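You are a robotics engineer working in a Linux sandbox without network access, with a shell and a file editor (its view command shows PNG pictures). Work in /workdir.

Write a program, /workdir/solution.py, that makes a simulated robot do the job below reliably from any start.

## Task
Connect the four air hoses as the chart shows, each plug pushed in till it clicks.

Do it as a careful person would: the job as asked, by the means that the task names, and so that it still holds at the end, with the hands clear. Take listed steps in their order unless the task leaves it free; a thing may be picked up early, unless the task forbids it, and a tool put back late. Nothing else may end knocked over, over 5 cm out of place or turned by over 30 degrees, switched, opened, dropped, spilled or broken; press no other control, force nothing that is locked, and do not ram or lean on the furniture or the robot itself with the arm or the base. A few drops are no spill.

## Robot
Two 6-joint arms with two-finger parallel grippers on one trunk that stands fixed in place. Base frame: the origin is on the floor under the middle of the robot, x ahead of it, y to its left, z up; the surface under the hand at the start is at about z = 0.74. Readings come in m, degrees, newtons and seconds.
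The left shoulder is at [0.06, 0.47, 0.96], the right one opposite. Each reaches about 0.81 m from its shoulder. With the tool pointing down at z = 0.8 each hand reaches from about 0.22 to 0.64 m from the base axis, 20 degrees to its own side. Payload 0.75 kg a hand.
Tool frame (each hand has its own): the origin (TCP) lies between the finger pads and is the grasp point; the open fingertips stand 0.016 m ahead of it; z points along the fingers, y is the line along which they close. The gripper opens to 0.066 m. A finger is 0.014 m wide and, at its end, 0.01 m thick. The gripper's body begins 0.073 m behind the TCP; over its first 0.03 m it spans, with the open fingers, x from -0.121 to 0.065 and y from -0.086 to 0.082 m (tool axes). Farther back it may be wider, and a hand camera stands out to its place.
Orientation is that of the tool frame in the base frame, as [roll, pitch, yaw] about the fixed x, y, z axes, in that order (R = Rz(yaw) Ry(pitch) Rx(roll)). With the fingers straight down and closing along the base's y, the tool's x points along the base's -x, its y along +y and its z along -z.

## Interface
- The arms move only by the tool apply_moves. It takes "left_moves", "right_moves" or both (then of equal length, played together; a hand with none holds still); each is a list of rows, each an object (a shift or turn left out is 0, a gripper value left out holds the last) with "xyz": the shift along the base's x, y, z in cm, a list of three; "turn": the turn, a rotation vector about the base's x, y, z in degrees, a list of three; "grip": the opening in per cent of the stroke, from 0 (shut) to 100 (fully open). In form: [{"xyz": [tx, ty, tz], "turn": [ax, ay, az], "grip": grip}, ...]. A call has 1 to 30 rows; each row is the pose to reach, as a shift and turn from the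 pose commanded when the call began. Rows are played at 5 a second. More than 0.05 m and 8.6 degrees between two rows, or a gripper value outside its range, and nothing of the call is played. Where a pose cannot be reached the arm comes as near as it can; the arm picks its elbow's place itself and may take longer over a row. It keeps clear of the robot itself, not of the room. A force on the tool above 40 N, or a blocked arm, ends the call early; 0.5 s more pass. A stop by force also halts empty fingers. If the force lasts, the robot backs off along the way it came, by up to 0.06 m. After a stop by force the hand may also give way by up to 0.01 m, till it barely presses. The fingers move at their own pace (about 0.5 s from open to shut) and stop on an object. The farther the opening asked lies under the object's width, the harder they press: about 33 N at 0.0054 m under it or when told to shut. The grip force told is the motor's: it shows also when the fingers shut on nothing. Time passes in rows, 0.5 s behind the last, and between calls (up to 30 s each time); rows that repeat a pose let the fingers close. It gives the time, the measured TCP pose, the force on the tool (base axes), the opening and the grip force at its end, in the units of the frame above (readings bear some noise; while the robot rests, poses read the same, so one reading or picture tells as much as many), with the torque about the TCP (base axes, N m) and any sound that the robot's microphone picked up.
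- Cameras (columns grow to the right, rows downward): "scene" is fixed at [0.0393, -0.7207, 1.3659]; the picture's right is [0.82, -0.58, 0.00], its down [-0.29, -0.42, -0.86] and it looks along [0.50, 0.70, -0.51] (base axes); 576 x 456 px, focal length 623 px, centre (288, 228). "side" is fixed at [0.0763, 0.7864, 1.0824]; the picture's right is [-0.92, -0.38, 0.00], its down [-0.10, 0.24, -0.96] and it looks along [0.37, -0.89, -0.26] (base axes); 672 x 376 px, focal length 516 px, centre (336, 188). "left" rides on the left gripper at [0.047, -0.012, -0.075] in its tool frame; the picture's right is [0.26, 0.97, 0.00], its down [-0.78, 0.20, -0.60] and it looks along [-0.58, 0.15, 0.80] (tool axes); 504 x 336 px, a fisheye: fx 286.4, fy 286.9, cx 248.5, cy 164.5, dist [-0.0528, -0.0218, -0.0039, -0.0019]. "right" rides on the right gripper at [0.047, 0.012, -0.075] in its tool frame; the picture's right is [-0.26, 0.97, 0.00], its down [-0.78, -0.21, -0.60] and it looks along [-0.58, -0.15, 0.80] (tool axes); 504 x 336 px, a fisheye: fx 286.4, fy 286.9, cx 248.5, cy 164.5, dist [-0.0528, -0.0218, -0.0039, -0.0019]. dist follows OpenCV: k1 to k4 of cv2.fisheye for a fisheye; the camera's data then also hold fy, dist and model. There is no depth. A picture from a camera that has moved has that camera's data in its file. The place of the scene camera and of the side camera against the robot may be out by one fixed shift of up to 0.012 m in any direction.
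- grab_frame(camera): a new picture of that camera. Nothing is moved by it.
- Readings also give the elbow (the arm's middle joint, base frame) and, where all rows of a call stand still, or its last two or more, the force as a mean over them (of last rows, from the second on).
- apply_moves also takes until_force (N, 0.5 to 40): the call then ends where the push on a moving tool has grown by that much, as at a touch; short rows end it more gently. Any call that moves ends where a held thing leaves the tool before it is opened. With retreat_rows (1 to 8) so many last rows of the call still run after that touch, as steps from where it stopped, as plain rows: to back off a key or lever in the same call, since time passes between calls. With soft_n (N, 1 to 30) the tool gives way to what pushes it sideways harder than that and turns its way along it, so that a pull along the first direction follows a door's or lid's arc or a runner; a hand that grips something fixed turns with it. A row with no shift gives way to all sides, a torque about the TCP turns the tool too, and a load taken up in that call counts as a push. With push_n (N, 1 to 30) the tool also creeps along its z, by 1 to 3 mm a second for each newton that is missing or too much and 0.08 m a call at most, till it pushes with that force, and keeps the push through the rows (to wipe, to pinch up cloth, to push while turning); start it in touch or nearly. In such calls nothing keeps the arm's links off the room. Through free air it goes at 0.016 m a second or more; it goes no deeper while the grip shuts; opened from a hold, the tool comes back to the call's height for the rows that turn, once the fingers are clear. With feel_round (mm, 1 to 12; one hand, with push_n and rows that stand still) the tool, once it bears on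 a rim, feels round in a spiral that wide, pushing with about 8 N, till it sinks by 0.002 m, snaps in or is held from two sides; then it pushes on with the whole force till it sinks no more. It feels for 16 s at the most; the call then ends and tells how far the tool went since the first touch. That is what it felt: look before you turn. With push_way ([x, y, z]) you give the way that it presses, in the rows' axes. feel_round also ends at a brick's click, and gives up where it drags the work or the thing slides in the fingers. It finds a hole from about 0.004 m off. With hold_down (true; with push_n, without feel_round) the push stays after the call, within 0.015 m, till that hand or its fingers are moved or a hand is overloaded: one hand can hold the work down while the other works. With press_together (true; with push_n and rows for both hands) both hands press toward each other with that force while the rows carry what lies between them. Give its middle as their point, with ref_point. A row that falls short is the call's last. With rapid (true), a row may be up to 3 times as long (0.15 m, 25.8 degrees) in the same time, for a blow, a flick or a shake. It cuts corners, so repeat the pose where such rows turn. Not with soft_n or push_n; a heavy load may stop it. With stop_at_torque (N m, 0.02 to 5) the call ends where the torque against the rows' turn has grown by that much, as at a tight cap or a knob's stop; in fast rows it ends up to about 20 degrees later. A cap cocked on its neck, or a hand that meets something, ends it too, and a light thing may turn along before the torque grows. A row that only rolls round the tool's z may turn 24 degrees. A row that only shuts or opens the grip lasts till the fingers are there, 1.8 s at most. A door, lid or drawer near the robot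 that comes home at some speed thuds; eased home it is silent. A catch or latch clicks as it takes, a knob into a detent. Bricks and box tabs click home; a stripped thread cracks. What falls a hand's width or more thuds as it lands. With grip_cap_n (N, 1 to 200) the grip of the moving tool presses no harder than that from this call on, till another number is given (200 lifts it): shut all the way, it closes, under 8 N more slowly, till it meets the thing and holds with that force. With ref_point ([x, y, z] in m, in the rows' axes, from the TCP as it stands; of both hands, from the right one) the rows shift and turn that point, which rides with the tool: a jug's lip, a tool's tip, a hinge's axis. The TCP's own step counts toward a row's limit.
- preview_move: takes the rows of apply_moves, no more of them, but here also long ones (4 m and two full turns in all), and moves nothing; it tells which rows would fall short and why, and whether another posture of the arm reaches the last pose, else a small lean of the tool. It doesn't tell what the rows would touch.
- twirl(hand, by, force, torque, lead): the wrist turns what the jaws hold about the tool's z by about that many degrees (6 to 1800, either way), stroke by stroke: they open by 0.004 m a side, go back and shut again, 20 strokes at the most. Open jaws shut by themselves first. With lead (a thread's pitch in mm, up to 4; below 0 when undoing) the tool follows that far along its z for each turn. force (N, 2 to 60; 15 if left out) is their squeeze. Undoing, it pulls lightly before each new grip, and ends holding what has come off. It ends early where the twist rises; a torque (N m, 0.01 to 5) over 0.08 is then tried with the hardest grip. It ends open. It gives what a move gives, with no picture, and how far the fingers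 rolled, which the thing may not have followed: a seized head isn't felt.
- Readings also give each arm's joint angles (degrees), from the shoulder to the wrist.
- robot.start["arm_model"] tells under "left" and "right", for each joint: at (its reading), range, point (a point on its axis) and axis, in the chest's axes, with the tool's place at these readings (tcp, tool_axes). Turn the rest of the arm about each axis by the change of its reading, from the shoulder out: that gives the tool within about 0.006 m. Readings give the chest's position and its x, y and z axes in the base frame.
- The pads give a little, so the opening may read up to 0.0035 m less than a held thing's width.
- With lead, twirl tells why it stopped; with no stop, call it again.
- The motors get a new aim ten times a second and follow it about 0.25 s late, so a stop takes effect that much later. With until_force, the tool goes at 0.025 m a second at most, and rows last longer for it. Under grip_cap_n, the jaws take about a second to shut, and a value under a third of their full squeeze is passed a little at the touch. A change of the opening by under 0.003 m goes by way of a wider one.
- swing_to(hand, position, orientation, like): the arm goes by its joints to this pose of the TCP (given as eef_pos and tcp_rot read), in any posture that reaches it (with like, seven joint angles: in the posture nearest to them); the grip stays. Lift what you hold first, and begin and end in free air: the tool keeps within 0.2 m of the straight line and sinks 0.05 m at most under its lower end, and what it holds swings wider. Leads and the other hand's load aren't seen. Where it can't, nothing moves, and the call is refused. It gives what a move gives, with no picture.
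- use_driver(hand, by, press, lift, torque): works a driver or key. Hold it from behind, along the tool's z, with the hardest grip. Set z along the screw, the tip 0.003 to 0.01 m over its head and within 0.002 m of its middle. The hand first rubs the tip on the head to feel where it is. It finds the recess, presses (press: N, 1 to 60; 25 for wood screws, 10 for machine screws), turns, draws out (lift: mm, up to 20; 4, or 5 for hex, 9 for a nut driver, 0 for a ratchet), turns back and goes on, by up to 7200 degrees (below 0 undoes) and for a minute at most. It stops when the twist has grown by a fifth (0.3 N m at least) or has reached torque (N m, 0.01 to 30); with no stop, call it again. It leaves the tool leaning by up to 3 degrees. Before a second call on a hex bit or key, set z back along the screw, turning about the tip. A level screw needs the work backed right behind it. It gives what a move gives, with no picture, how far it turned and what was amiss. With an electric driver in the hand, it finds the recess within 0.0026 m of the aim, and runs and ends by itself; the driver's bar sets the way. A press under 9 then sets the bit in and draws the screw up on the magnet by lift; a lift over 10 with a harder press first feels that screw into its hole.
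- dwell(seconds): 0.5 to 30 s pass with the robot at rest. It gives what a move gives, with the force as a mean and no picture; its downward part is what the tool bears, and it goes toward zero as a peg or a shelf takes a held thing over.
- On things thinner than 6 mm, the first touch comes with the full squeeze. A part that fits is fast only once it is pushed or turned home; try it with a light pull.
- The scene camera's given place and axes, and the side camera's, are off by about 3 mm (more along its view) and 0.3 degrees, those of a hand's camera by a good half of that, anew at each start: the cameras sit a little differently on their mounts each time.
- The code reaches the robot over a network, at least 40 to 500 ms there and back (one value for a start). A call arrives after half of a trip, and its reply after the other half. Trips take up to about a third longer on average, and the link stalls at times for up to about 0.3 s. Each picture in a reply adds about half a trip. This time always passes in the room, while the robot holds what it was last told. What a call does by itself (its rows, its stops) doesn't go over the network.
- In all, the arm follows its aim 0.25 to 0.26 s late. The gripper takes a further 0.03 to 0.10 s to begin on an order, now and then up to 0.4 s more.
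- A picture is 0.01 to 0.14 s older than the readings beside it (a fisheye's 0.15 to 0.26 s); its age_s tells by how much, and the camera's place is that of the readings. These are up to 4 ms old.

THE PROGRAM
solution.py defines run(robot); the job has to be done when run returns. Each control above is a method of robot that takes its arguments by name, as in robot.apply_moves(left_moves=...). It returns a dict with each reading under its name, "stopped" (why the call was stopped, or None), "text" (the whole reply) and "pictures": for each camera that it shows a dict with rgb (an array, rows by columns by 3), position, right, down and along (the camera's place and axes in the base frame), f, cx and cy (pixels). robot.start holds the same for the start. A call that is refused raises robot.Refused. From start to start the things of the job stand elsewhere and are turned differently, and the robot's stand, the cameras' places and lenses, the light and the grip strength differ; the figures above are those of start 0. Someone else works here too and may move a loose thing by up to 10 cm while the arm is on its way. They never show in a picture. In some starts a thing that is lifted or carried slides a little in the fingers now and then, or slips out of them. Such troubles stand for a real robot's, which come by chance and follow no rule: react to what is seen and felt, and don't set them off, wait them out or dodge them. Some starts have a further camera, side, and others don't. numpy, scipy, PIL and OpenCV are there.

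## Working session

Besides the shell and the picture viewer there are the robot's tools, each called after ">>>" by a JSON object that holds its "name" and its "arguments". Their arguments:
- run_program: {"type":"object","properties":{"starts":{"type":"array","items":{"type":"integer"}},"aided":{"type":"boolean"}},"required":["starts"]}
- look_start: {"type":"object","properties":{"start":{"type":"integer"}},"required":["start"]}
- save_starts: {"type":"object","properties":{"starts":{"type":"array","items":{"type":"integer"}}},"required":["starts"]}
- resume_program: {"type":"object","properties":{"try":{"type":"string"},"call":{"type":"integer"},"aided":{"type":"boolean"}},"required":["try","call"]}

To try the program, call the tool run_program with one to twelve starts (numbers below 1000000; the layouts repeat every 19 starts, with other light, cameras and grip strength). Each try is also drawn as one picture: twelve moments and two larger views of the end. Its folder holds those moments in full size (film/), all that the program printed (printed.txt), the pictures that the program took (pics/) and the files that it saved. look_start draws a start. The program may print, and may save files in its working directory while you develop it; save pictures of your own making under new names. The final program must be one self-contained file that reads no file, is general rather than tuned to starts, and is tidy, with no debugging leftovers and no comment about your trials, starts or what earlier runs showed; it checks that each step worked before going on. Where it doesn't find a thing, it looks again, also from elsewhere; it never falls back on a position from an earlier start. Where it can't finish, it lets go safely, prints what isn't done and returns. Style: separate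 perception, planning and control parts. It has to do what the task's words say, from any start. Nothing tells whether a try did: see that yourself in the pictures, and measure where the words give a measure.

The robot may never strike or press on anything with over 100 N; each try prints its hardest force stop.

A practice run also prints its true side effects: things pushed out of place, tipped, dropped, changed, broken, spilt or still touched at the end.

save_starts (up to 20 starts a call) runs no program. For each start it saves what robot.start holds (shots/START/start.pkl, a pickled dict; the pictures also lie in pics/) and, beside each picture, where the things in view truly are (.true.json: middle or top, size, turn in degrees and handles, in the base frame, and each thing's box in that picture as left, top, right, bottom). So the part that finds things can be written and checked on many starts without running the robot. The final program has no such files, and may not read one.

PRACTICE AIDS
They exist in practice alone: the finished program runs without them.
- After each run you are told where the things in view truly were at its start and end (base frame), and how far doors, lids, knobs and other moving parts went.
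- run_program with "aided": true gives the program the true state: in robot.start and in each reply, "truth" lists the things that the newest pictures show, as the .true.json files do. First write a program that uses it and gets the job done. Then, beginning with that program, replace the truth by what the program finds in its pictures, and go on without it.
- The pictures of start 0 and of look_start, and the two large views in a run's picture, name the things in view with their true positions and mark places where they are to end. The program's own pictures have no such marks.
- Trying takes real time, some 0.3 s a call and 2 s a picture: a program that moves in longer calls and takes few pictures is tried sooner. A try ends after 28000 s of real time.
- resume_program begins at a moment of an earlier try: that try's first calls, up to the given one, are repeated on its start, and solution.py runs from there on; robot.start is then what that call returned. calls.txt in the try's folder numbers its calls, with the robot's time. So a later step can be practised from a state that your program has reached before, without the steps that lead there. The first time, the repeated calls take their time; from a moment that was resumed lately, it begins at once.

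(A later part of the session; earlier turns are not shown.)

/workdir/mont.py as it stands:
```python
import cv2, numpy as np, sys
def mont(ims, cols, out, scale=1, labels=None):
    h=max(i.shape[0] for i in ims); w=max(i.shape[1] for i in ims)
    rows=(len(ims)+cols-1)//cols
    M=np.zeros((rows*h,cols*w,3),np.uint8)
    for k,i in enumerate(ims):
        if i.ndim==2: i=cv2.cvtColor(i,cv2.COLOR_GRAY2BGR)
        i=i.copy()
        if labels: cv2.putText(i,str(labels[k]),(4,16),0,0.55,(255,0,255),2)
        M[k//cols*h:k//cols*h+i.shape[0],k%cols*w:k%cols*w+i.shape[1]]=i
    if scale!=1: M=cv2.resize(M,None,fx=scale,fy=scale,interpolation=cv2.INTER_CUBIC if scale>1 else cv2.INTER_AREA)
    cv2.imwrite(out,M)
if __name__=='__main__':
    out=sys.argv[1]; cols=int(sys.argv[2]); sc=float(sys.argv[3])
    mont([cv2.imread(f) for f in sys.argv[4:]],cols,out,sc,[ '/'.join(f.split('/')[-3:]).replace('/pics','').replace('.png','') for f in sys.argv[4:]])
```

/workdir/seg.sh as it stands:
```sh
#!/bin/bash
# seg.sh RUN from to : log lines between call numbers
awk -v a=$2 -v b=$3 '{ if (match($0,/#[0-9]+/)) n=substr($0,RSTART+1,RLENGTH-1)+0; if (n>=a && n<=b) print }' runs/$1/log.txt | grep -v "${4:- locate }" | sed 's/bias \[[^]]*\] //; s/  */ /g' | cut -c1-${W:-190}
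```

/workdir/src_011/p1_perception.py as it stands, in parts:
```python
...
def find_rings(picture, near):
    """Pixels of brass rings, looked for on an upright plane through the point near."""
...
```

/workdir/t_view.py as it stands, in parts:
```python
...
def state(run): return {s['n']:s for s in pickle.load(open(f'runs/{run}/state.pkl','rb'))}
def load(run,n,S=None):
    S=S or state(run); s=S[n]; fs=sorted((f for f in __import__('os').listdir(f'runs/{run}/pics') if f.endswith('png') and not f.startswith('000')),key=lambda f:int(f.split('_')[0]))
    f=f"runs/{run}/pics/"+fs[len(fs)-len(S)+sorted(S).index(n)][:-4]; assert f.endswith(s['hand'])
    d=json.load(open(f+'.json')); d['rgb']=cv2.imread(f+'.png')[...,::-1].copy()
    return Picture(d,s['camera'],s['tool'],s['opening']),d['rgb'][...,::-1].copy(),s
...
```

```bash
cd /workdir; cat > t_ring.py <<'EOF'
from t_view import *
ims=[];lab=[]
for a in sys.argv[1:]:
    run,ns=a.split(':'); S=state(run)
    for n in ns.split(','):
        pic,im,s=load(run,int(n),S)
        r=find_rings(pic,s['fixture'][:3,3])
        for u in r: cv2.circle(im,tuple(np.round(u).astype(int).tolist()),9,(255,0,255),1)
        ims.append(im); lab.append(f'{run}#{n} {len(r)}')
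mont(ims,2,'v/a.png',1.5,lab)
EOF
python3 t_ring.py 013_start23:5,7,9,11
```

```text
(no output)
```

View /workdir/v/a.png

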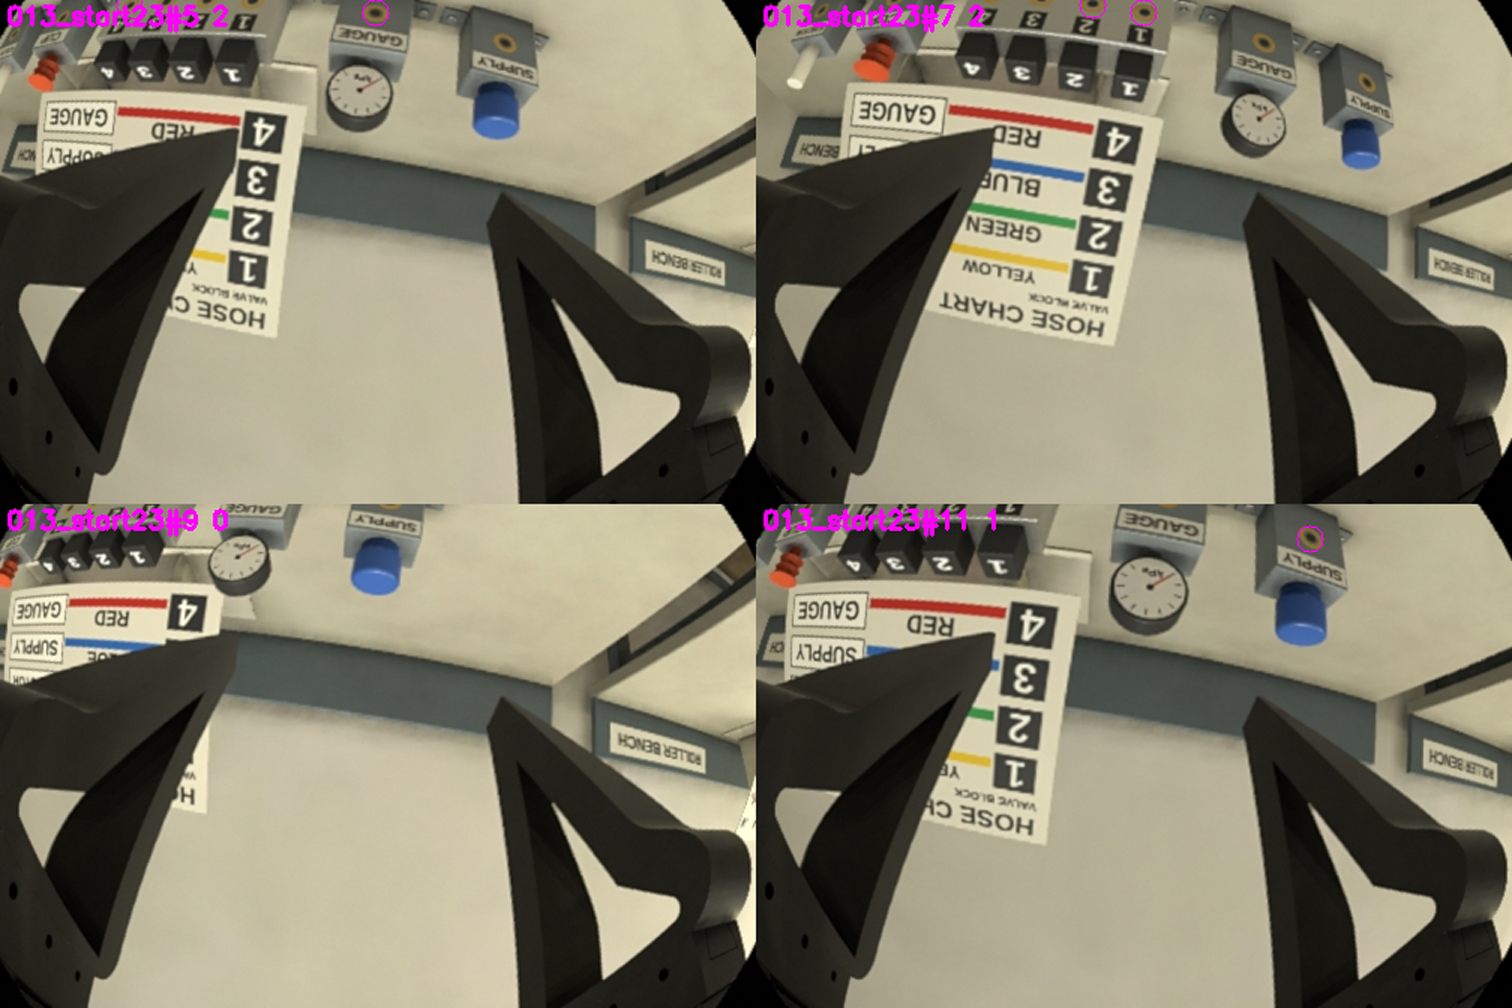

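```bash
cd /workdir; cat runs/013_start28/printed.txt | cut -c1-1200; grep -n "STEP\|known\|!!\|LAY\|PUSH\|PORTS" runs/013_start28/log.txt | cut -c1-210 | head -120
```

```text
: stopped in row 4 (right hand): the held thing left the tool; the commanded pose is now b0L click g7R #116 Setback: the fingers closed to 0.0 mm, not on the green plug alone. g7R #127 Setback: the fingers closed to 0.1 mm, not on the green plug alone. g7R #139 Setback: the right arm: stopped in row 4 (right hand): the held thing left the tool; the commanded pose is now y2R lay y2R lay y2R lay y2R lay y2R lay y2R lay y2R lay y2R lay y2R lay y2R lay y2R lay y2R lay y2R lay y2R lay y2R lay y2R lay y2R lay y2R lay y2R lay y2R lay y2R lay y2R lay y2R lay y2R lay y2R lay y2R lay y2R #635 ~~~~~~~~~~~~~~~~~~~~^^^^^^^^^^^^^^^^^^^^^^^^^^^
  File "solution.py", line 2099, in g
    if LOG[-1][2].get('t t=1218
50:STEP #32 ('green', '(0.5231 -0.1274 0.7483) yaw 109.0 pitch -0.4', "(7, 'right', 0.028, 8, -28, 0) cost 11.7 direct 0")
51:   known g7 0.523 -0.127 0.748 109 l2.5; y6 0.474 -0.050 0.748 98 l2.4; g3 0.471 -0.145 0.749 110 l2.4; b0 0.406 0.024 0.748 -111 l1.6; b4 0.352 0.043 0.748 -115 l0.7; r1 0.464 0.110 0.748 -68 l2.1; y2 0.418
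63:!! Setback: the fingers closed to 0.1 mm, not on the green plug alone.
71:STEP #44 ('red', '(0.4666 0.1143 0.7480) yaw -69.0 pitch 0.4', "(1, 'left', 0.031, 28, 0, 0) cost 0.0 direct 1")
72:   known g7 0.535 -0.122 0.748 106 l2.5; y6 0.475 -0.051 0.748 100 l1.8; g3 0.472 -0.146 0.748 110 l2.5; b0 0.408 0.024 0.748 -114 l2.2; b4 0.356 0.047 0.748 -114 l1.9; r1 0.467 0.114 0.748 -69 l2.1; y2 0.42
102:  PUSH True [14.01 -0.14 -0.16]
106:    #65 PORTS {1: np.float64(13.6)}
114:STEP #70 ('green', '(0.5348 -0.1213 0.7480) yaw 104.8 pitch -0.5', "(7, 'right', 0.031, 8, -28, 0) cost 11.7 direct 0")
115:   known g7 0.535 -0.121 0.748 105 l2.0; y6 0.475 -0.049 0.748 97 l2.4; g3 0.471 -0.145 0.748 107 l2.0; b0 0.406 0.024 0.748 -114 l2.2; b4 0.355 0.047 0.748 -112 l1.8; y2 0.419 -0.058 0.748 97 l2.5; r5 0.41
127:!! Setback: the right arm: stopped in row 4 (right hand): the held thing left the tool; the commanded pose is now the measured one.
133:STEP #83 ('blue', '(0.4068 0.0246 0.7477) yaw -115.1 pitch 0.6', "(0, 'left', 0.031, 28, 0, 0) cost 0.0 direct 1")
134:   known g7 0.545 -0.117 0.748 95 l2.5; y6 0.474 -0.050 0.748 99 l2.5; g3 0.472 -0.145 0.748 109 l2.4; b0 0.407 0.025 0.748 -115 l2.5; b4 0.355 0.047 0.748 -114 l2.0; y2 0.419 -0.059 0.748 100 l2.5; r5 0.41
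164:  PUSH True [14.19  0.03 -0.38]
168:    #104 PORTS {0: np.float64(13.6)}
176:STEP #109 ('green', '(0.5449 -0.1178 0.7480) yaw 95.0 pitch 0.9', "(7, 'right', 0.031, 22, -28, -30) cost 14.4 direct 0")
177:   known g7 0.545 -0.118 0.748 95 l2.0; y6 0.475 -0.051 0.748 99 l2.5; g3 0.472 -0.145 0.748 108 l2.0; b4 0.367 0.049 0.748 -101 l2.2; y2 0.419 -0.058 0.748 98 l2.5; r5 0.418 0.080 0.748 -54 l2.4 stale []
189:!! Setback: the fingers closed to 0.0 mm, not on the green plug alone.
195:STEP #120 ('green', '(0.5546 -0.1160 0.7480) yaw 93.9 pitch -0.5', "(7, 'right', 0.024, 28, -28, -45) cost 16.9 direct 0")
196:   known g7 0.555 -0.116 0.748 94 l2.5; y6 0.475 -0.050 0.748 99 l2.5; g3 0.472 -0.145 0.748 109 l2.5; b4 0.367 0.050 0.748 -99 l2.5; y2 0.419 -0.059 0.748 99 l2.5; r5 0.418 0.080 0.748 -57 l2.4 stale []
208:!! Setback: the fingers closed to 0.1 mm, not on the green plug alone.
214:STEP #131 ('green', '(0.5483 -0.1116 0.7480) yaw 96.6 pitch -0.1', "(7, 'right', 0.028, 8, -28, -15) cost 14.3 direct 0")
215:   known g7 0.548 -0.112 0.748 97 l2.5; y6 0.475 -0.050 0.748 99 l2.5; g3 0.472 -0.145 0.748 109 l2.5; b4 0.367 0.050 0.748 -99 l2.5; y2 0.419 -0.059 0.748 99 l2.5; r5 0.418 0.080 0.748 -57 l2.3 stale []
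227:!! Setback: the right arm: stopped in row 4 (right hand): the held thing left the tool; the commanded pose is now the measured one.
233:STEP #144 ('yellow', '(0.4196 -0.0592 0.7480) yaw 99.8 pitch 0.9', "(2, 'right', 0.031, 28, 0, 0) cost 4.0 direct 0")
234:   known g7 0.558 -0.112 0.748 93 l2.5; y6 0.475 -0.051 0.748 99 l2.5; g3 0.472 -0.146 0.748 109 l2.4; b4 0.368 0.050 0.748 -99 l2.5; y2 0.420 -0.059 0.748 100 l2.5; r5 0.419 0.080 0.748 -57 l2.3 stale []
248:  LAY (0.4200 -0.0600 0.7480) yaw 98.2 pitch 0.0
258:STEP #159 ('yellow', '(0.4202 -0.0589 0.7479) yaw 97.7 pitch 0.4', "(2, 'right', 0.031, 28, 0, 0) cost 4.0 direct 0")
259:   known g7 0.557 -0.111 0.748 94 l2.5; y6 0.475 -0.051 0.748 100 l2.5; g3 0.472 -0.146 0.748 109 l2.5; b4 0.367 0.050 0.748 -100 l2.5; y2 0.420 -0.059 0.748 98 l2.5; r5 0.418 0.080 0.748 -57 l2.4 stale []
273:  LAY (0.4200 -0.0600 0.7480) yaw 96.5 pitch 0.0
283:STEP #174 ('yellow', '(0.4213 -0.0594 0.7481) yaw 95.6 pitch 0.4', "(2, 'right', 0.031, 28, 0, 0) cost 4.0 direct 0")
284:   known g7 0.558 -0.111 0.748 92 l2.5; y6 0.475 -0.051 0.748 98 l2.5; g3 0.472 -0.146 0.748 109 l2.4; b4 0.367 0.050 0.748 -99 l2.5; y2 0.421 -0.059 0.748 96 l2.5; r5 0.418 0.080 0.748 -56 l2.3 stale []
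298:  LAY (0.4200 -0.0450 0.7480) yaw 95.4 pitch 0.0
308:STEP #189 ('yellow', '(0.4219 -0.0438 0.7482) yaw 96.9 pitch 1.4', "(2, 'right', 0.031, 28, 0, 0) cost 4.0 direct 0")
309:   known g7 0.558 -0.112 0.748 93 l2.5; y6 0.475 -0.050 0.748 99 l2.5; g3 0.472 -0.146 0.748 112 l2.4; b4 0.367 0.050 0.748 -99 l2.5; y2 0.422 -0.044 0.748 97 l2.5; r5 0.418 0.080 0.748 -54 l2.3 stale []
323:  LAY (0.4200 -0.0450 0.7480) yaw 96.1 pitch 0.0
342:STEP #210 ('yellow', '(0.4236 -0.0427 0.7481) yaw 95.6 pitch -0.6', "(2, 'right', 0.031, 28, 0, 0) cost 4.0 direct 0")
343:   known g7 0.556 -0.109 0.748 93 l2.0; y6 0.475 -0.050 0.748 100 l2.5; g3 0.470 -0.145 0.748 113 l2.0; b4 0.366 0.049 0.748 -101 l2.2; y2 0.424 -0.043 0.748 96 l2.5; r5 0.417 0.080 0.748 -55 l2.5 stale []
357:  LAY (0.4200 0.0000 0.7480) yaw 96.0 pitch 0.0
376:STEP #231 ('yellow', '(0.4200 0.0000 0.7480) yaw 96.0 pitch 0.0', "(2, 'right', 0.031, 28, 0, 0) cost 4.0 direct 0")
377:   known g7 0.558 -0.110 0.748 94 l2.0; y6 0.476 -0.038 0.748 107 l2.5; g3 0.472 -0.145 0.748 110 l2.5; b4 0.367 0.049 0.748 -98 l2.1; y2 0.420 0.000 0.748 96 l2.3; r5 0.418 0.081 0.748 -54 l2.4 stale [2]
391:  LAY (0.4200 0.0150 0.7480) yaw 94.9 pitch 0.0
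407:STEP #250 ('yellow', '(0.4221 0.0098 0.7481) yaw 95.1 pitch -0.4', "(2, 'right', 0.031, 28, 0, 0) cost 4.0 direct 0")
408:   known g7 0.556 -0.109 0.748 93 l2.0; y6 0.477 -0.033 0.748 111 l2.5; g3 0.470 -0.145 0.748 108 l2.0; b4 0.366 0.049 0.748 -100 l2.2; y2 0.422 0.010 0.748 95 l2.4; r5 0.417 0.080 0.748 -53 l2.4 stale []
422:  LAY (0.4350 0.0300 0.7480) yaw 91.8 pitch 0.0
432:STEP #265 ('yellow', '(0.4376 0.0308 0.7479) yaw 88.4 pitch 0.1', "(2, 'right', 0.031, 28, 0, 0) cost 4.0 direct 0")
433:   known g7 0.558 -0.112 0.748 93 l2.5; g3 0.472 -0.146 0.748 108 l2.4; b4 0.368 0.050 0.748 -100 l2.5; y2 0.438 0.031 0.748 88 l2.5; r5 0.418 0.082 0.748 -55 l2.3; y6 0.487 -0.004 0.748 94 l0.6 stale []
447:  LAY (0.4200 0.0300 0.7480) yaw 94.9 pitch 0.0
466:STEP #286 ('yellow', '(0.4200 0.0300 0.7480) yaw 94.9 pitch 0.0', "(2, 'right', 0.031, 28, 0, 0) cost 4.0 direct 0")
467:   known g7 0.557 -0.110 0.748 94 l2.0; g3 0.471 -0.145 0.748 108 l2.5; b4 0.366 0.048 0.748 -98 l2.1; y2 0.420 0.030 0.748 95 l2.2; r5 0.417 0.082 0.748 -53 l2.5; y6 0.486 -0.003 0.748 93 l2.4 stale [2]
481:  LAY (0.4200 0.0300 0.7480) yaw 94.5 pitch 0.0
500:STEP #307 ('yellow', '(0.4200 0.0300 0.7480) yaw 94.5 pitch 0.0', "(2, 'right', 0.031, 28, 0, 0) cost 4.0 direct 0")
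501:   known g7 0.557 -0.110 0.748 92 l2.0; g3 0.471 -0.144 0.748 109 l2.5; b4 0.366 0.049 0.748 -99 l2.1; y2 0.420 0.030 0.748 94 l2.2; r5 0.417 0.083 0.748 -54 l2.4; y6 0.487 -0.002 0.748 92 l2.3 stale [2]
515:  LAY (0.4350 0.0300 0.7480) yaw 89.5 pitch 0.0
525:STEP #322 ('yellow', '(0.4374 0.0313 0.7479) yaw 88.4 pitch 0.0', "(2, 'right', 0.031, 28, 0, 0) cost 4.0 direct 0")
526:   known g7 0.558 -0.111 0.748 90 l2.5; g3 0.472 -0.145 0.748 107 l2.5; b4 0.368 0.051 0.748 -100 l2.5; y2 0.437 0.031 0.748 88 l2.5; r5 0.418 0.083 0.748 -53 l2.3; y6 0.487 -0.003 0.748 94 l2.1 stale []
540:  LAY (0.4350 0.0300 0.7480) yaw 89.7 pitch 0.0
550:STEP #337 ('yellow', '(0.4374 0.0305 0.7479) yaw 86.4 pitch 0.1', "(2, 'right', 0.031, 28, 0, 0) cost 4.0 direct 0")
551:   known g7 0.557 -0.111 0.748 92 l2.5; g3 0.471 -0.145 0.748 108 l2.5; b4 0.367 0.050 0.748 -99 l2.5; y2 0.437 0.030 0.748 86 l2.5; r5 0.417 0.082 0.748 -54 l2.4; y6 0.486 -0.003 0.748 94 l2.0 stale []
565:  LAY (0.4350 0.0300 0.7480) yaw 87.6 pitch 0.0
584:STEP #358 ('yellow', '(0.4360 0.0324 0.7481) yaw 86.3 pitch 0.2', "(2, 'right', 0.031, 28, 0, 0) cost 4.0 direct 0")
585:   known g7 0.557 -0.110 0.748 94 l2.0; g3 0.471 -0.145 0.748 108 l2.5; b4 0.366 0.048 0.748 -99 l2.1; y2 0.436 0.032 0.748 86 l2.2; r5 0.417 0.083 0.748 -53 l2.4; y6 0.486 -0.003 0.748 92 l2.4 stale []
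599:  LAY (0.4350 0.0300 0.7480) yaw 87.8 pitch 0.0
609:STEP #373 ('yellow', '(0.4379 0.0323 0.7479) yaw 85.2 pitch -0.1', "(2, 'right', 0.031, 28, 0, 0) cost 4.0 direct 0")
610:   known g7 0.558 -0.112 0.748 92 l2.5; g3 0.472 -0.146 0.748 107 l2.5; b4 0.368 0.050 0.748 -99 l2.5; y2 0.438 0.032 0.748 85 l2.5; r5 0.418 0.082 0.748 -54 l2.4; y6 0.487 -0.003 0.748 93 l2.0 stale []
624:  LAY (0.4350 0.0300 0.7480) yaw 87.3 pitch 0.0
634:STEP #388 ('yellow', '(0.4371 0.0302 0.7479) yaw 86.8 pitch -0.1', "(2, 'right', 0.031, 28, 0, 0) cost 4.0 direct 0")
635:   known g7 0.558 -0.112 0.748 92 l2.5; g3 0.472 -0.146 0.748 107 l2.5; b4 0.368 0.050 0.748 -100 l2.5; y2 0.437 0.030 0.748 87 l2.5; r5 0.417 0.082 0.748 -52 l2.4; y6 0.486 -0.003 0.748 94 l2.0 stale []
649:  LAY (0.4350 0.0300 0.7480) yaw 87.1 pitch 0.0
668:STEP #409 ('yellow', '(0.4373 0.0304 0.7481) yaw 84.4 pitch 0.1', "(2, 'right', 0.031, 28, 0, 0) cost 4.0 direct 0")
669:   known g7 0.557 -0.110 0.748 92 l2.0; g3 0.471 -0.145 0.748 108 l2.5; b4 0.366 0.048 0.748 -98 l2.1; y2 0.437 0.030 0.748 84 l2.2; r5 0.417 0.082 0.748 -53 l2.4; y6 0.486 -0.003 0.748 93 l2.3 stale []
683:  LAY (0.4350 0.0300 0.7480) yaw 85.6 pitch 0.0
702:STEP #430 ('yellow', '(0.4361 0.0302 0.7482) yaw 84.2 pitch 0.3', "(2, 'right', 0.031, 28, 0, 0) cost 4.0 direct 0")
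703:   known g7 0.557 -0.109 0.748 92 l2.0; g3 0.471 -0.145 0.748 107 l2.5; b4 0.366 0.049 0.748 -98 l2.1; y2 0.436 0.030 0.748 84 l2.2; r5 0.417 0.083 0.748 -52 l2.4; y6 0.486 -0.003 0.748 93 l2.4 stale []
717:  LAY (0.4350 0.0300 0.7480) yaw 85.4 pitch 0.0
727:STEP #445 ('yellow', '(0.4361 0.0297 0.7480) yaw 85.2 pitch 0.0', "(2, 'right', 0.031, 28, 0, 0) cost 4.0 direct 0")
728:   known g7 0.557 -0.111 0.748 93 l2.5; g3 0.471 -0.145 0.748 107 l2.5; b4 0.367 0.050 0.748 -99 l2.5; y2 0.436 0.030 0.748 85 l2.5; r5 0.417 0.082 0.748 -54 l2.4; y6 0.486 -0.003 0.748 94 l2.0 stale []
742:  LAY (0.4350 0.0300 0.7480) yaw 85.9 pitch 0.0
761:STEP #466 ('yellow', '(0.4368 0.0294 0.7482) yaw 84.3 pitch 0.2', "(2, 'right', 0.031, 28, 0, 0) cost 4.0 direct 0")
762:   known g7 0.557 -0.109 0.748 92 l2.0; g3 0.471 -0.145 0.748 110 l2.5; b4 0.366 0.048 0.748 -98 l2.1; y2 0.437 0.029 0.748 84 l2.2; r5 0.417 0.082 0.748 -53 l2.4; y6 0.486 -0.004 0.748 92 l2.3 stale []
776:  LAY (0.4350 0.0300 0.7480) yaw 85.0 pitch 0.0
795:STEP #487 ('yellow', '(0.4373 0.0288 0.7481) yaw 83.0 pitch 0.1', "(2, 'right', 0.031, 28, 0, 0) cost 4.0 direct 0")
796:   known g7 0.557 -0.110 0.748 92 l2.0; g3 0.471 -0.145 0.748 108 l2.5; b4 0.366 0.049 0.748 -99 l2.1; y2 0.437 0.029 0.748 83 l2.2; r5 0.417 0.082 0.748 -53 l2.4; y6 0.486 -0.003 0.748 93 l2.4 stale []
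810:  LAY (0.4350 0.0300 0.7480) yaw 84.1 pitch 0.0
829:STEP #508 ('yellow', '(0.4384 0.0302 0.7481) yaw 83.2 pitch 0.1', "(2, 'right', 0.031, 28, 0, 0) cost 4.0 direct 0")
830:   known g7 0.558 -0.110 0.748 93 l2.0; g3 0.472 -0.145 0.748 108 l2.5; b4 0.367 0.049 0.748 -99 l2.1; y2 0.438 0.030 0.748 83 l2.2; r5 0.418 0.083 0.748 -54 l2.4; y6 0.487 -0.003 0.748 92 l2.3 stale []
844:  LAY (0.4350 0.0300 0.7480) yaw 84.3 pitch 0.0
860:STEP #527 ('yellow', '(0.4382 0.0320 0.7482) yaw 83.5 pitch 0.1', "(2, 'right', 0.031, 28, 0, 0) cost 4.0 direct 0")
861:   known g7 0.558 -0.111 0.748 92 l2.5; g3 0.471 -0.145 0.748 110 l2.5; b4 0.366 0.049 0.748 -99 l2.1; y2 0.438 0.032 0.748 83 l2.2; r5 0.417 0.083 0.748 -53 l2.4; y6 0.487 -0.003 0.748 91 l2.3 stale []
875:  LAY (0.4350 0.0300 0.7480) yaw 85.2 pitch 0.0
894:STEP #548 ('yellow', '(0.4350 0.0300 0.7480) yaw 85.2 pitch 0.0', "(2, 'right', 0.031, 28, 0, 0) cost 4.0 direct 0")
895:   known g7 0.557 -0.111 0.748 93 l2.0; g3 0.471 -0.145 0.748 108 l2.5; b4 0.366 0.049 0.748 -98 l2.1; y2 0.435 0.030 0.748 85 l2.2; r5 0.417 0.083 0.748 -53 l2.4; y6 0.487 -0.002 0.748 92 l2.4 stale [2]
909:  LAY (0.4350 0.0300 0.7480) yaw 84.4 pitch 0.0
928:STEP #569 ('yellow', '(0.4361 0.0303 0.7481) yaw 83.5 pitch 0.1', "(2, 'right', 0.031, 28, 0, 0) cost 4.0 direct 0")
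929:   known g7 0.557 -0.110 0.748 92 l2.0; g3 0.471 -0.145 0.748 109 l2.5; b4 0.366 0.048 0.748 -98 l2.1; y2 0.436 0.030 0.748 83 l2.2; r5 0.417 0.082 0.748 -53 l2.4; y6 0.486 -0.003 0.748 93 l2.4 stale []
943:  LAY (0.4350 0.0300 0.7480) yaw 84.0 pitch 0.0
959:STEP #588 ('yellow', '(0.4365 0.0294 0.7482) yaw 84.0 pitch 0.0', "(2, 'right', 0.031, 28, 0, 0) cost 4.0 direct 0")
960:   known g7 0.558 -0.111 0.748 93 l2.5; g3 0.471 -0.145 0.748 107 l2.5; b4 0.366 0.048 0.748 -99 l2.1; y2 0.436 0.029 0.748 84 l2.2; r5 0.417 0.082 0.748 -55 l2.4; y6 0.486 -0.003 0.748 93 l2.3 stale []
974:  LAY (0.4350 0.0300 0.7480) yaw 85.0 pitch 0.0
993:STEP #609 ('yellow', '(0.4359 0.0292 0.7482) yaw 83.3 pitch 0.2', "(2, 'right', 0.031, 28, 0, 0) cost 4.0 direct 0")
994:   known g7 0.557 -0.110 0.748 93 l2.0; g3 0.471 -0.145 0.748 109 l2.5; b4 0.366 0.048 0.748 -98 l2.1; y2 0.436 0.029 0.748 83 l2.2; r5 0.417 0.083 0.748 -54 l2.4; y6 0.486 -0.003 0.748 93 l2.3 stale []
1008:  LAY (0.4350 0.0300 0.7480) yaw 84.7 pitch 0.0
1027:STEP #630 ('yellow', '(0.4368 0.0324 0.7481) yaw 84.0 pitch 0.5', "(2, 'right', 0.031, 28, 0, 0) cost 4.0 direct 0")
1028:   known g7 0.557 -0.111 0.748 94 l2.0; g3 0.471 -0.145 0.748 108 l2.5; b4 0.366 0.048 0.748 -98 l2.1; y2 0.437 0.032 0.748 84 l2.2; r5 0.417 0.082 0.748 -54 l2.4; y6 0.487 -0.003 0.748 92 l2.3 stale []
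1038:!! ~~~~~~~~~~~~~~~~~~~~^^^^^^^^^^^^^^^^^^^^^^^^^^^
```

View /workdir/runs/013_start28/film.png

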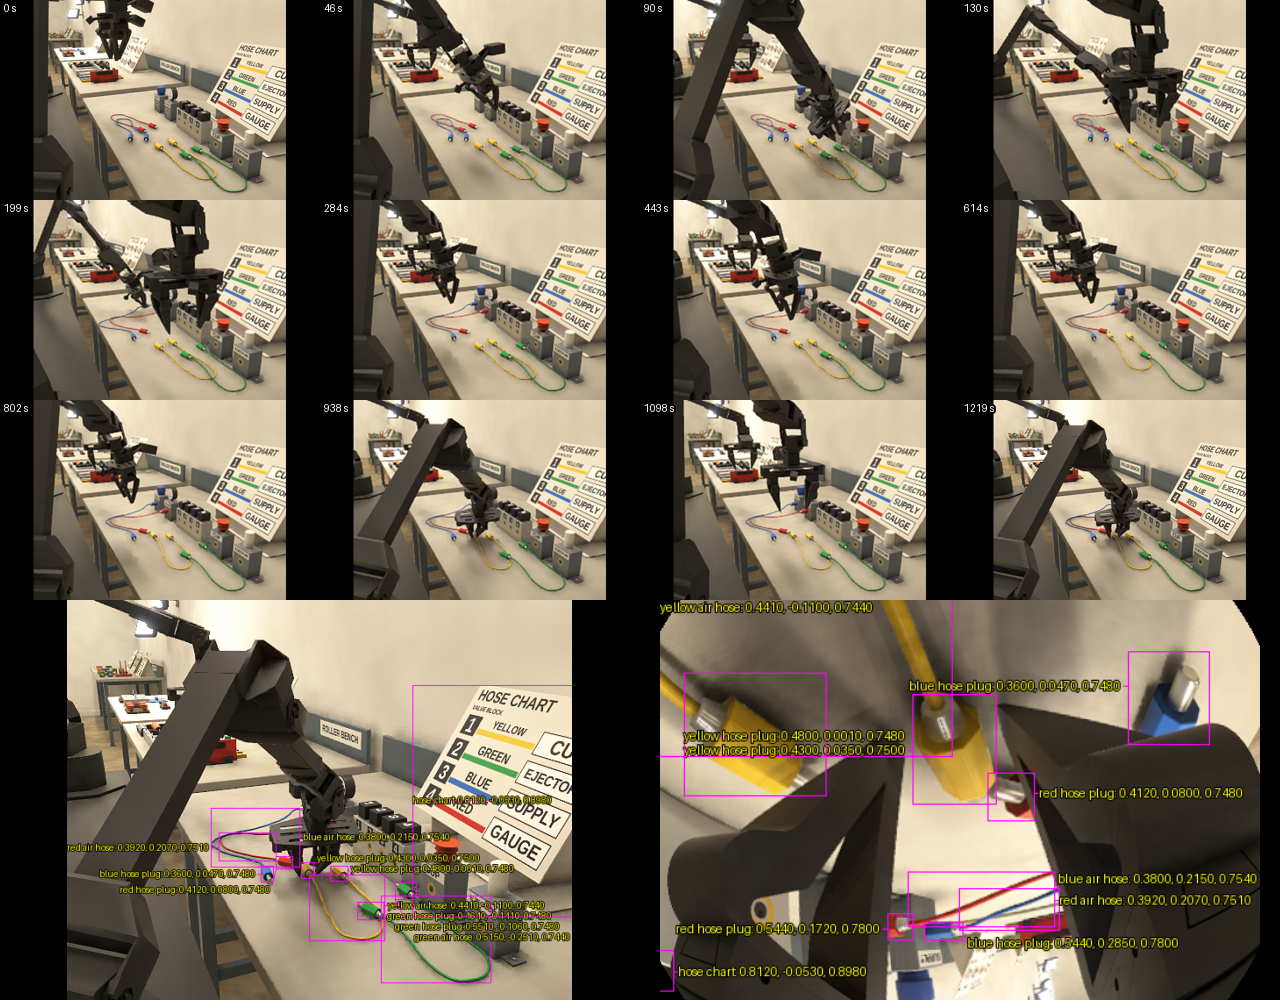

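```bash
cd /workdir; ./seg.sh 013_start28 28 44; ./seg.sh 013_start28 70 82;  grep locate runs/013_start28/log.txt | head -18 | cut -c1-200; python3 t_view.py 013_start28:36,38,43,76,78,82
```

```text
 #28 plugs r 0.416 0.096 0.748 -67 l0.2; y 0.418 -0.059 0.748 99 l1.2; y 0.474 -0.050 0.748 98 l2.4; g 0.471 -0.145 0.748 111 l1.8; g 0.524 -0.127 0.748 110 l2.5; b 0.406 0.024 0.748 -111 l1
 #29 r t=62 [475.71 -64.05 839.59] miss [-1.04 2.21 -0.4 ] F [-7.8 -8.4 2.6] w 0.0658
 #30 plugs g 0.524 -0.127 0.748 110 l2.5; g 0.471 -0.145 0.749 110 l2.4 ('chart', array([ 0.78, -0.07]), 16)
 #31 r t=65 [ 466. -275.3 840.66] miss [-0.78 0.97 0.63] F [ 7.9 5.5 -5. ] w 0.0658
 #32 plugs g 0.523 -0.127 0.748 109 l2.5 ('chart', array([ 0.78, -0.07]), 16)
CHART #32 {'yellow': (2, 6), 'green': (3, 7), 'blue': (4, 0), 'red': (5, 1)} 
 [[0.98 0.74 0.87 0.69 0.5 0.52 0.92 0.6 ]
 [0.73 0.99 0.77 0.62 0.54 0.68 0.66 0.89]
 [0.81 0.77 0.97 0.64 0.92 0.45 0.54 0.54]
 [0.7 0.53 0.64 0.99 0.54 0.84 0.53 0.66]]
STEP #32 ('green', '(0.5231 -0.1274 0.7483) yaw 109.0 pitch -0.4', "(7, 'right', 0.028, 8, -28, 0) cost 11.7 direct 0")
 known g7 0.523 -0.127 0.748 109 l2.5; y6 0.474 -0.050 0.748 98 l2.4; g3 0.471 -0.145 0.749 110 l2.4; b0 0.406 0.024 0.748 -111 l1.6; b4 0.352 0.043 0.748 -115 l0.7; r1 0.464 0.110 0.748 -68
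 #33 r t=73 [ 490.37 -154.41 823.41] miss [ 0.55 -0.81 -0.17] F [-7.4 -5. 3.1] w 0.0399
 #34 plugs r5 0.415 0.096 0.748 -67 l0.4; r1 0.464 0.110 0.748 -68 l1.7; y6 0.474 -0.050 0.748 99 l2.0; g7 0.524 -0.128 0.749 108 l2.4; g3 0.471 -0.145 0.748 110 l1.9; b0 0.406 0.024 0.748 -
 REGARD (7, 'right', 0.031, 8, -28, 0) cost 10.5 direct 0 (0.5238 -0.1277 0.7486) yaw 107.9 pitch -1.6
 #35 r t=78 [ 508.35 -140.17 778.89] miss [-1.1 -0.32 -2.55] F [-7. -5.6 3. ] w 0.031
 #36 plugs y6 0.474 -0.050 0.748 99 l1.5; g7 0.523 -0.129 0.750 107 l2.5 
 REGARD (7, 'right', 0.028, 8, -28, 0) cost 11.7 direct 0 (0.5235 -0.1287 0.7496) yaw 107.3 pitch -2.3
 #37 r t=84 [ 516.01 -134.77 767.78] miss [-0.15 1.05 1.03] F [-8.1 -6.1 4.3] w 0.0279
 #38 r t=85 [ 519.05 -133.67 766.52] miss [1.45 1.18 2.89] F [-9.1 -7.1 3. ] w 0.0188
 #39 grip 0 0.0001 F [ 0. -0.3 5.2] (0.5228 -0.1317 0.7711) yaw -68.3 pitch -7.1
!! Setback: the fingers closed to 0.1 mm, not on the green plug alone.
 #40 grip 0.026 0.0262 F [-0.8 -0.1 3.1] (0.5223 -0.1320 0.7694) yaw -68.5 pitch -7.1
 #41 r t=90 [ 505.9 -143.68 810.22] miss [2.21 0.81 1.76] F [11.6 6.3 -7.2] w 0.0262
 #42 r t=94 [319.2 -60.85 938.5 ] miss [-0.79 -0.79 -1.5 ] F [ 0.8 -0.6 -7.3] w 0.066
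 #43 plugs r5 0.417 0.096 0.748 -70 l1.3; y2 0.420 -0.059 0.748 100 l2.2; y6 0.475 -0.051 0.748 100 l2.5; g3 0.472 -0.146 0.748 110 l2.5; g7 0.535 -0.122 0.748 106 l2.5; b4 0.356 0.047 0.748
 #44 plugs r1 0.467 0.114 0.748 -69 l2.1; r5 0.414 0.095 0.748 -70 l1.9; y6 0.475 -0.051 0.748 100 l1.8; y2 0.420 -0.059 0.748 100 l1.8; b4 0.356 0.047 0.748 -114 l1.9; b0 0.408 0.024 0.748 
STEP #44 ('red', '(0.4666 0.1143 0.7480) yaw -69.0 pitch 0.4', "(1, 'left', 0.031, 28, 0, 0) cost 0.0 direct 1")
 known g7 0.535 -0.122 0.748 106 l2.5; y6 0.475 -0.051 0.748 100 l1.8; g3 0.472 -0.146 0.748 110 l2.5; b0 0.408 0.024 0.748 -114 l2.2; b4 0.356 0.047 0.748 -114 l1.9; r1 0.467 0.114 0.748 -6
 #70 plugs r5 0.416 0.097 0.748 -66 l2.1; y2 0.419 -0.058 0.748 97 l2.5; g3 0.471 -0.145 0.748 107 l2.0; g7 0.535 -0.121 0.748 105 l2.0; b0 0.406 0.024 0.748 -114 l2.2; b4 0.355 0.047 0.748 
STEP #70 ('green', '(0.5348 -0.1213 0.7480) yaw 104.8 pitch -0.5', "(7, 'right', 0.031, 8, -28, 0) cost 11.7 direct 0")
 known g7 0.535 -0.121 0.748 105 l2.0; y6 0.475 -0.049 0.748 97 l2.4; g3 0.471 -0.145 0.748 107 l2.0; b0 0.406 0.024 0.748 -114 l2.2; b4 0.355 0.047 0.748 -112 l1.8; y2 0.419 -0.058 0.748 97
 #71 r t=152 [ 500.28 -141.58 821.71] miss [-0.51 2.67 0.93] F [-8.5 -4.6 2.9] w 0.0401
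 #72 plugs r5 0.415 0.096 0.748 -68 l1.5; g7 0.534 -0.122 0.749 104 l2.4; g3 0.471 -0.145 0.749 109 l1.6 
 REGARD (7, 'right', 0.031, 8, -28, 0) cost 11.7 direct 0 (0.5342 -0.1221 0.7488) yaw 103.9 pitch -1.9
 #73 r t=156 [ 520.37 -135.18 781.22] miss [ 1.27 -1.98 -0.22] F [-6.9 -4.8 3.3] w 0.0311
 #74 plugs g7 0.534 -0.122 0.749 103 l2.5 
 REGARD (7, 'right', 0.031, 8, -28, 0) cost 11.7 direct 0 (0.5340 -0.1224 0.7490) yaw 103.5 pitch -1.9
 #75 r t=160 [ 526.09 -126.74 766.94] miss [-1.22 1.72 2.99] F [-17.4 -12. 11.4] w 0.0315
 #76 r t=162 [ 527.7 -126.05 764.33] miss [-1.45 1.34 4.2 ] F [-15.9 -10.7 14.8] w 0.02
 #77 grip 0 0.015 F [-10. -6.3 9.9] (0.5306 -0.1242 0.7648) yaw -72.5 pitch -7.0
!! Setback: the right arm: stopped in row 4 (right hand): the held thing left the tool; the commanded pose is now the measured one.
 #79 grip 0.026 0.0261 F [-2.6 -1.7 2.8] (0.5318 -0.1233 0.7823) yaw -72.1 pitch -7.4
 #81 r t=169 [ 511.46 -134.67 822.36] miss [-1.02 0.13 1.08] F [ 9.6 7.5 -5.4] w 0.0261
 #82 r t=173 [319.86 -59.62 942.01] miss [-0.13 0.45 2.01] F [ 1.1 1.2 -4.9] w 0.0661
    #5 locate left [-0.02  0.02 -0.    0.01  0.07  0.  ] (0.5556 -0.0095 0.7800) yaw -0.6 pitch 0.0 [-0.03 -0.09 -0.26  1.93 -1.62  1.91]
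    #7 locate left [ 0.28  0.15  0.24  0.07 -0.23  0.01] (0.5550 -0.0088 0.7800) yaw -0.3 pitch 0.0 [ 0.07 -0.06 -0.31  2.05 -1.4   2.14]
    #9 locate left [-0.01 -0.3  -0.05 -0.01  0.1  -0.1 ] (0.5562 -0.0078 0.7800) yaw -0.3 pitch 0.0 [ 0.09 -0.01 -0.32  1.94 -1.38  2.29]
    #11 locate left [-0.27 -0.13 -0.04 -0.    0.1  -0.14] (0.5567 -0.0068 0.7800) yaw -0.4 pitch 0.0 [ 0.07 -0.18  0.03  1.94 -1.7   2.34]
    #13 locate left [-0.43  0.07 -0.02  0.03  0.02 -0.09] (0.5565 -0.0066 0.7800) yaw -0.3 pitch 0.0 [ 0.08 -0.16  0.07  1.97 -1.75  2.41]
    #15 locate left [-0.3  -0.06 -0.21 -0.03 -0.05  0.01] (0.5565 -0.0067 0.7800) yaw -0.4 pitch 0.0 [ 0.04 -0.17  0.03  2.01 -1.71  2.25]
    #17 locate left [0.49 0.13 0.06 0.08 0.04 0.09] (0.5564 -0.0065 0.7800) yaw -0.4 pitch 0.0 [ 0.03 -0.22  0.12  2.   -1.77  2.24]
    #20 locate right [-0.09 -0.01 -0.05 -0.    0.26 -0.02] (0.5567 -0.0062 0.7800) yaw -0.4 pitch 0.0 [ 1.33 -0.21  0.67 -2.66 -0.9  -2.84]
    #22 locate right [-0.04  0.17  0.15 -0.01 -0.16  0.01] (0.5597 -0.0030 0.7800) yaw -0.1 pitch 0.0 [ 0.55  0.2  -0.36 -1.88 -1.14 -4.39]
    #24 locate right [-0.33  0.22 -0.16  0.06  0.18 -0.03] (0.5611 -0.0014 0.7800) yaw 0.1 pitch 0.0 [ 0.36  0.26 -0.3  -2.01 -1.34 -4.52]
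    #26 locate right [ 0.16 -0.06 -0.13  0.   -0.01 -0.02] (0.5611 -0.0014 0.7800) yaw 0.1 pitch 0.0 [ 0.4   0.15 -0.13 -2.04 -1.37 -4.43]
    #28 locate right [-0.52 -0.11  0.01  0.05  0.04  0.09] (0.5607 -0.0017 0.7800) yaw 0.0 pitch 0.0 [ 0.44  0.1  -0.01 -2.03 -1.44 -4.32]
    #30 locate right [ 0.   -0.    0.02 -0.    0.03 -0.01] (0.5607 -0.0017 0.7800) yaw 0.0 pitch 0.0 [ 0.44  0.11 -0.02 -2.03 -1.45 -4.32]
    #32 locate right [-0.59  0.18 -0.44 -0.06  0.19 -0.  ] (0.5608 -0.0013 0.7800) yaw 0.0 pitch 0.0 [ 0.46  0.16 -0.15 -2.   -1.35 -4.32]
    #34 locate right [-0.25 -0.13 -0.08  0.05  0.28  0.05] (0.5607 -0.0015 0.7800) yaw 0.0 pitch 0.0 [ 0.48  0.12 -0.11 -2.03 -1.36 -4.28]
    #36 locate right [-0.72 -0.14  0.29  0.08  0.19  0.12] (0.5606 -0.0016 0.7800) yaw 0.0 pitch 0.0 [ 0.49  0.09 -0.11 -2.04 -1.34 -4.27]
    #43 locate right [ 0.06  0.   -0.09  0.02  0.03 -0.03] (0.5606 -0.0016 0.7800) yaw 0.0 pitch 0.0 [ 0.5   0.09 -0.11 -2.04 -1.34 -4.27]
    #44 locate left None (0.5606 -0.0016 0.7800) yaw 0.0 pitch 0.0 [-0.52 -0.26  0.18  2.   -1.77  2.16]
```

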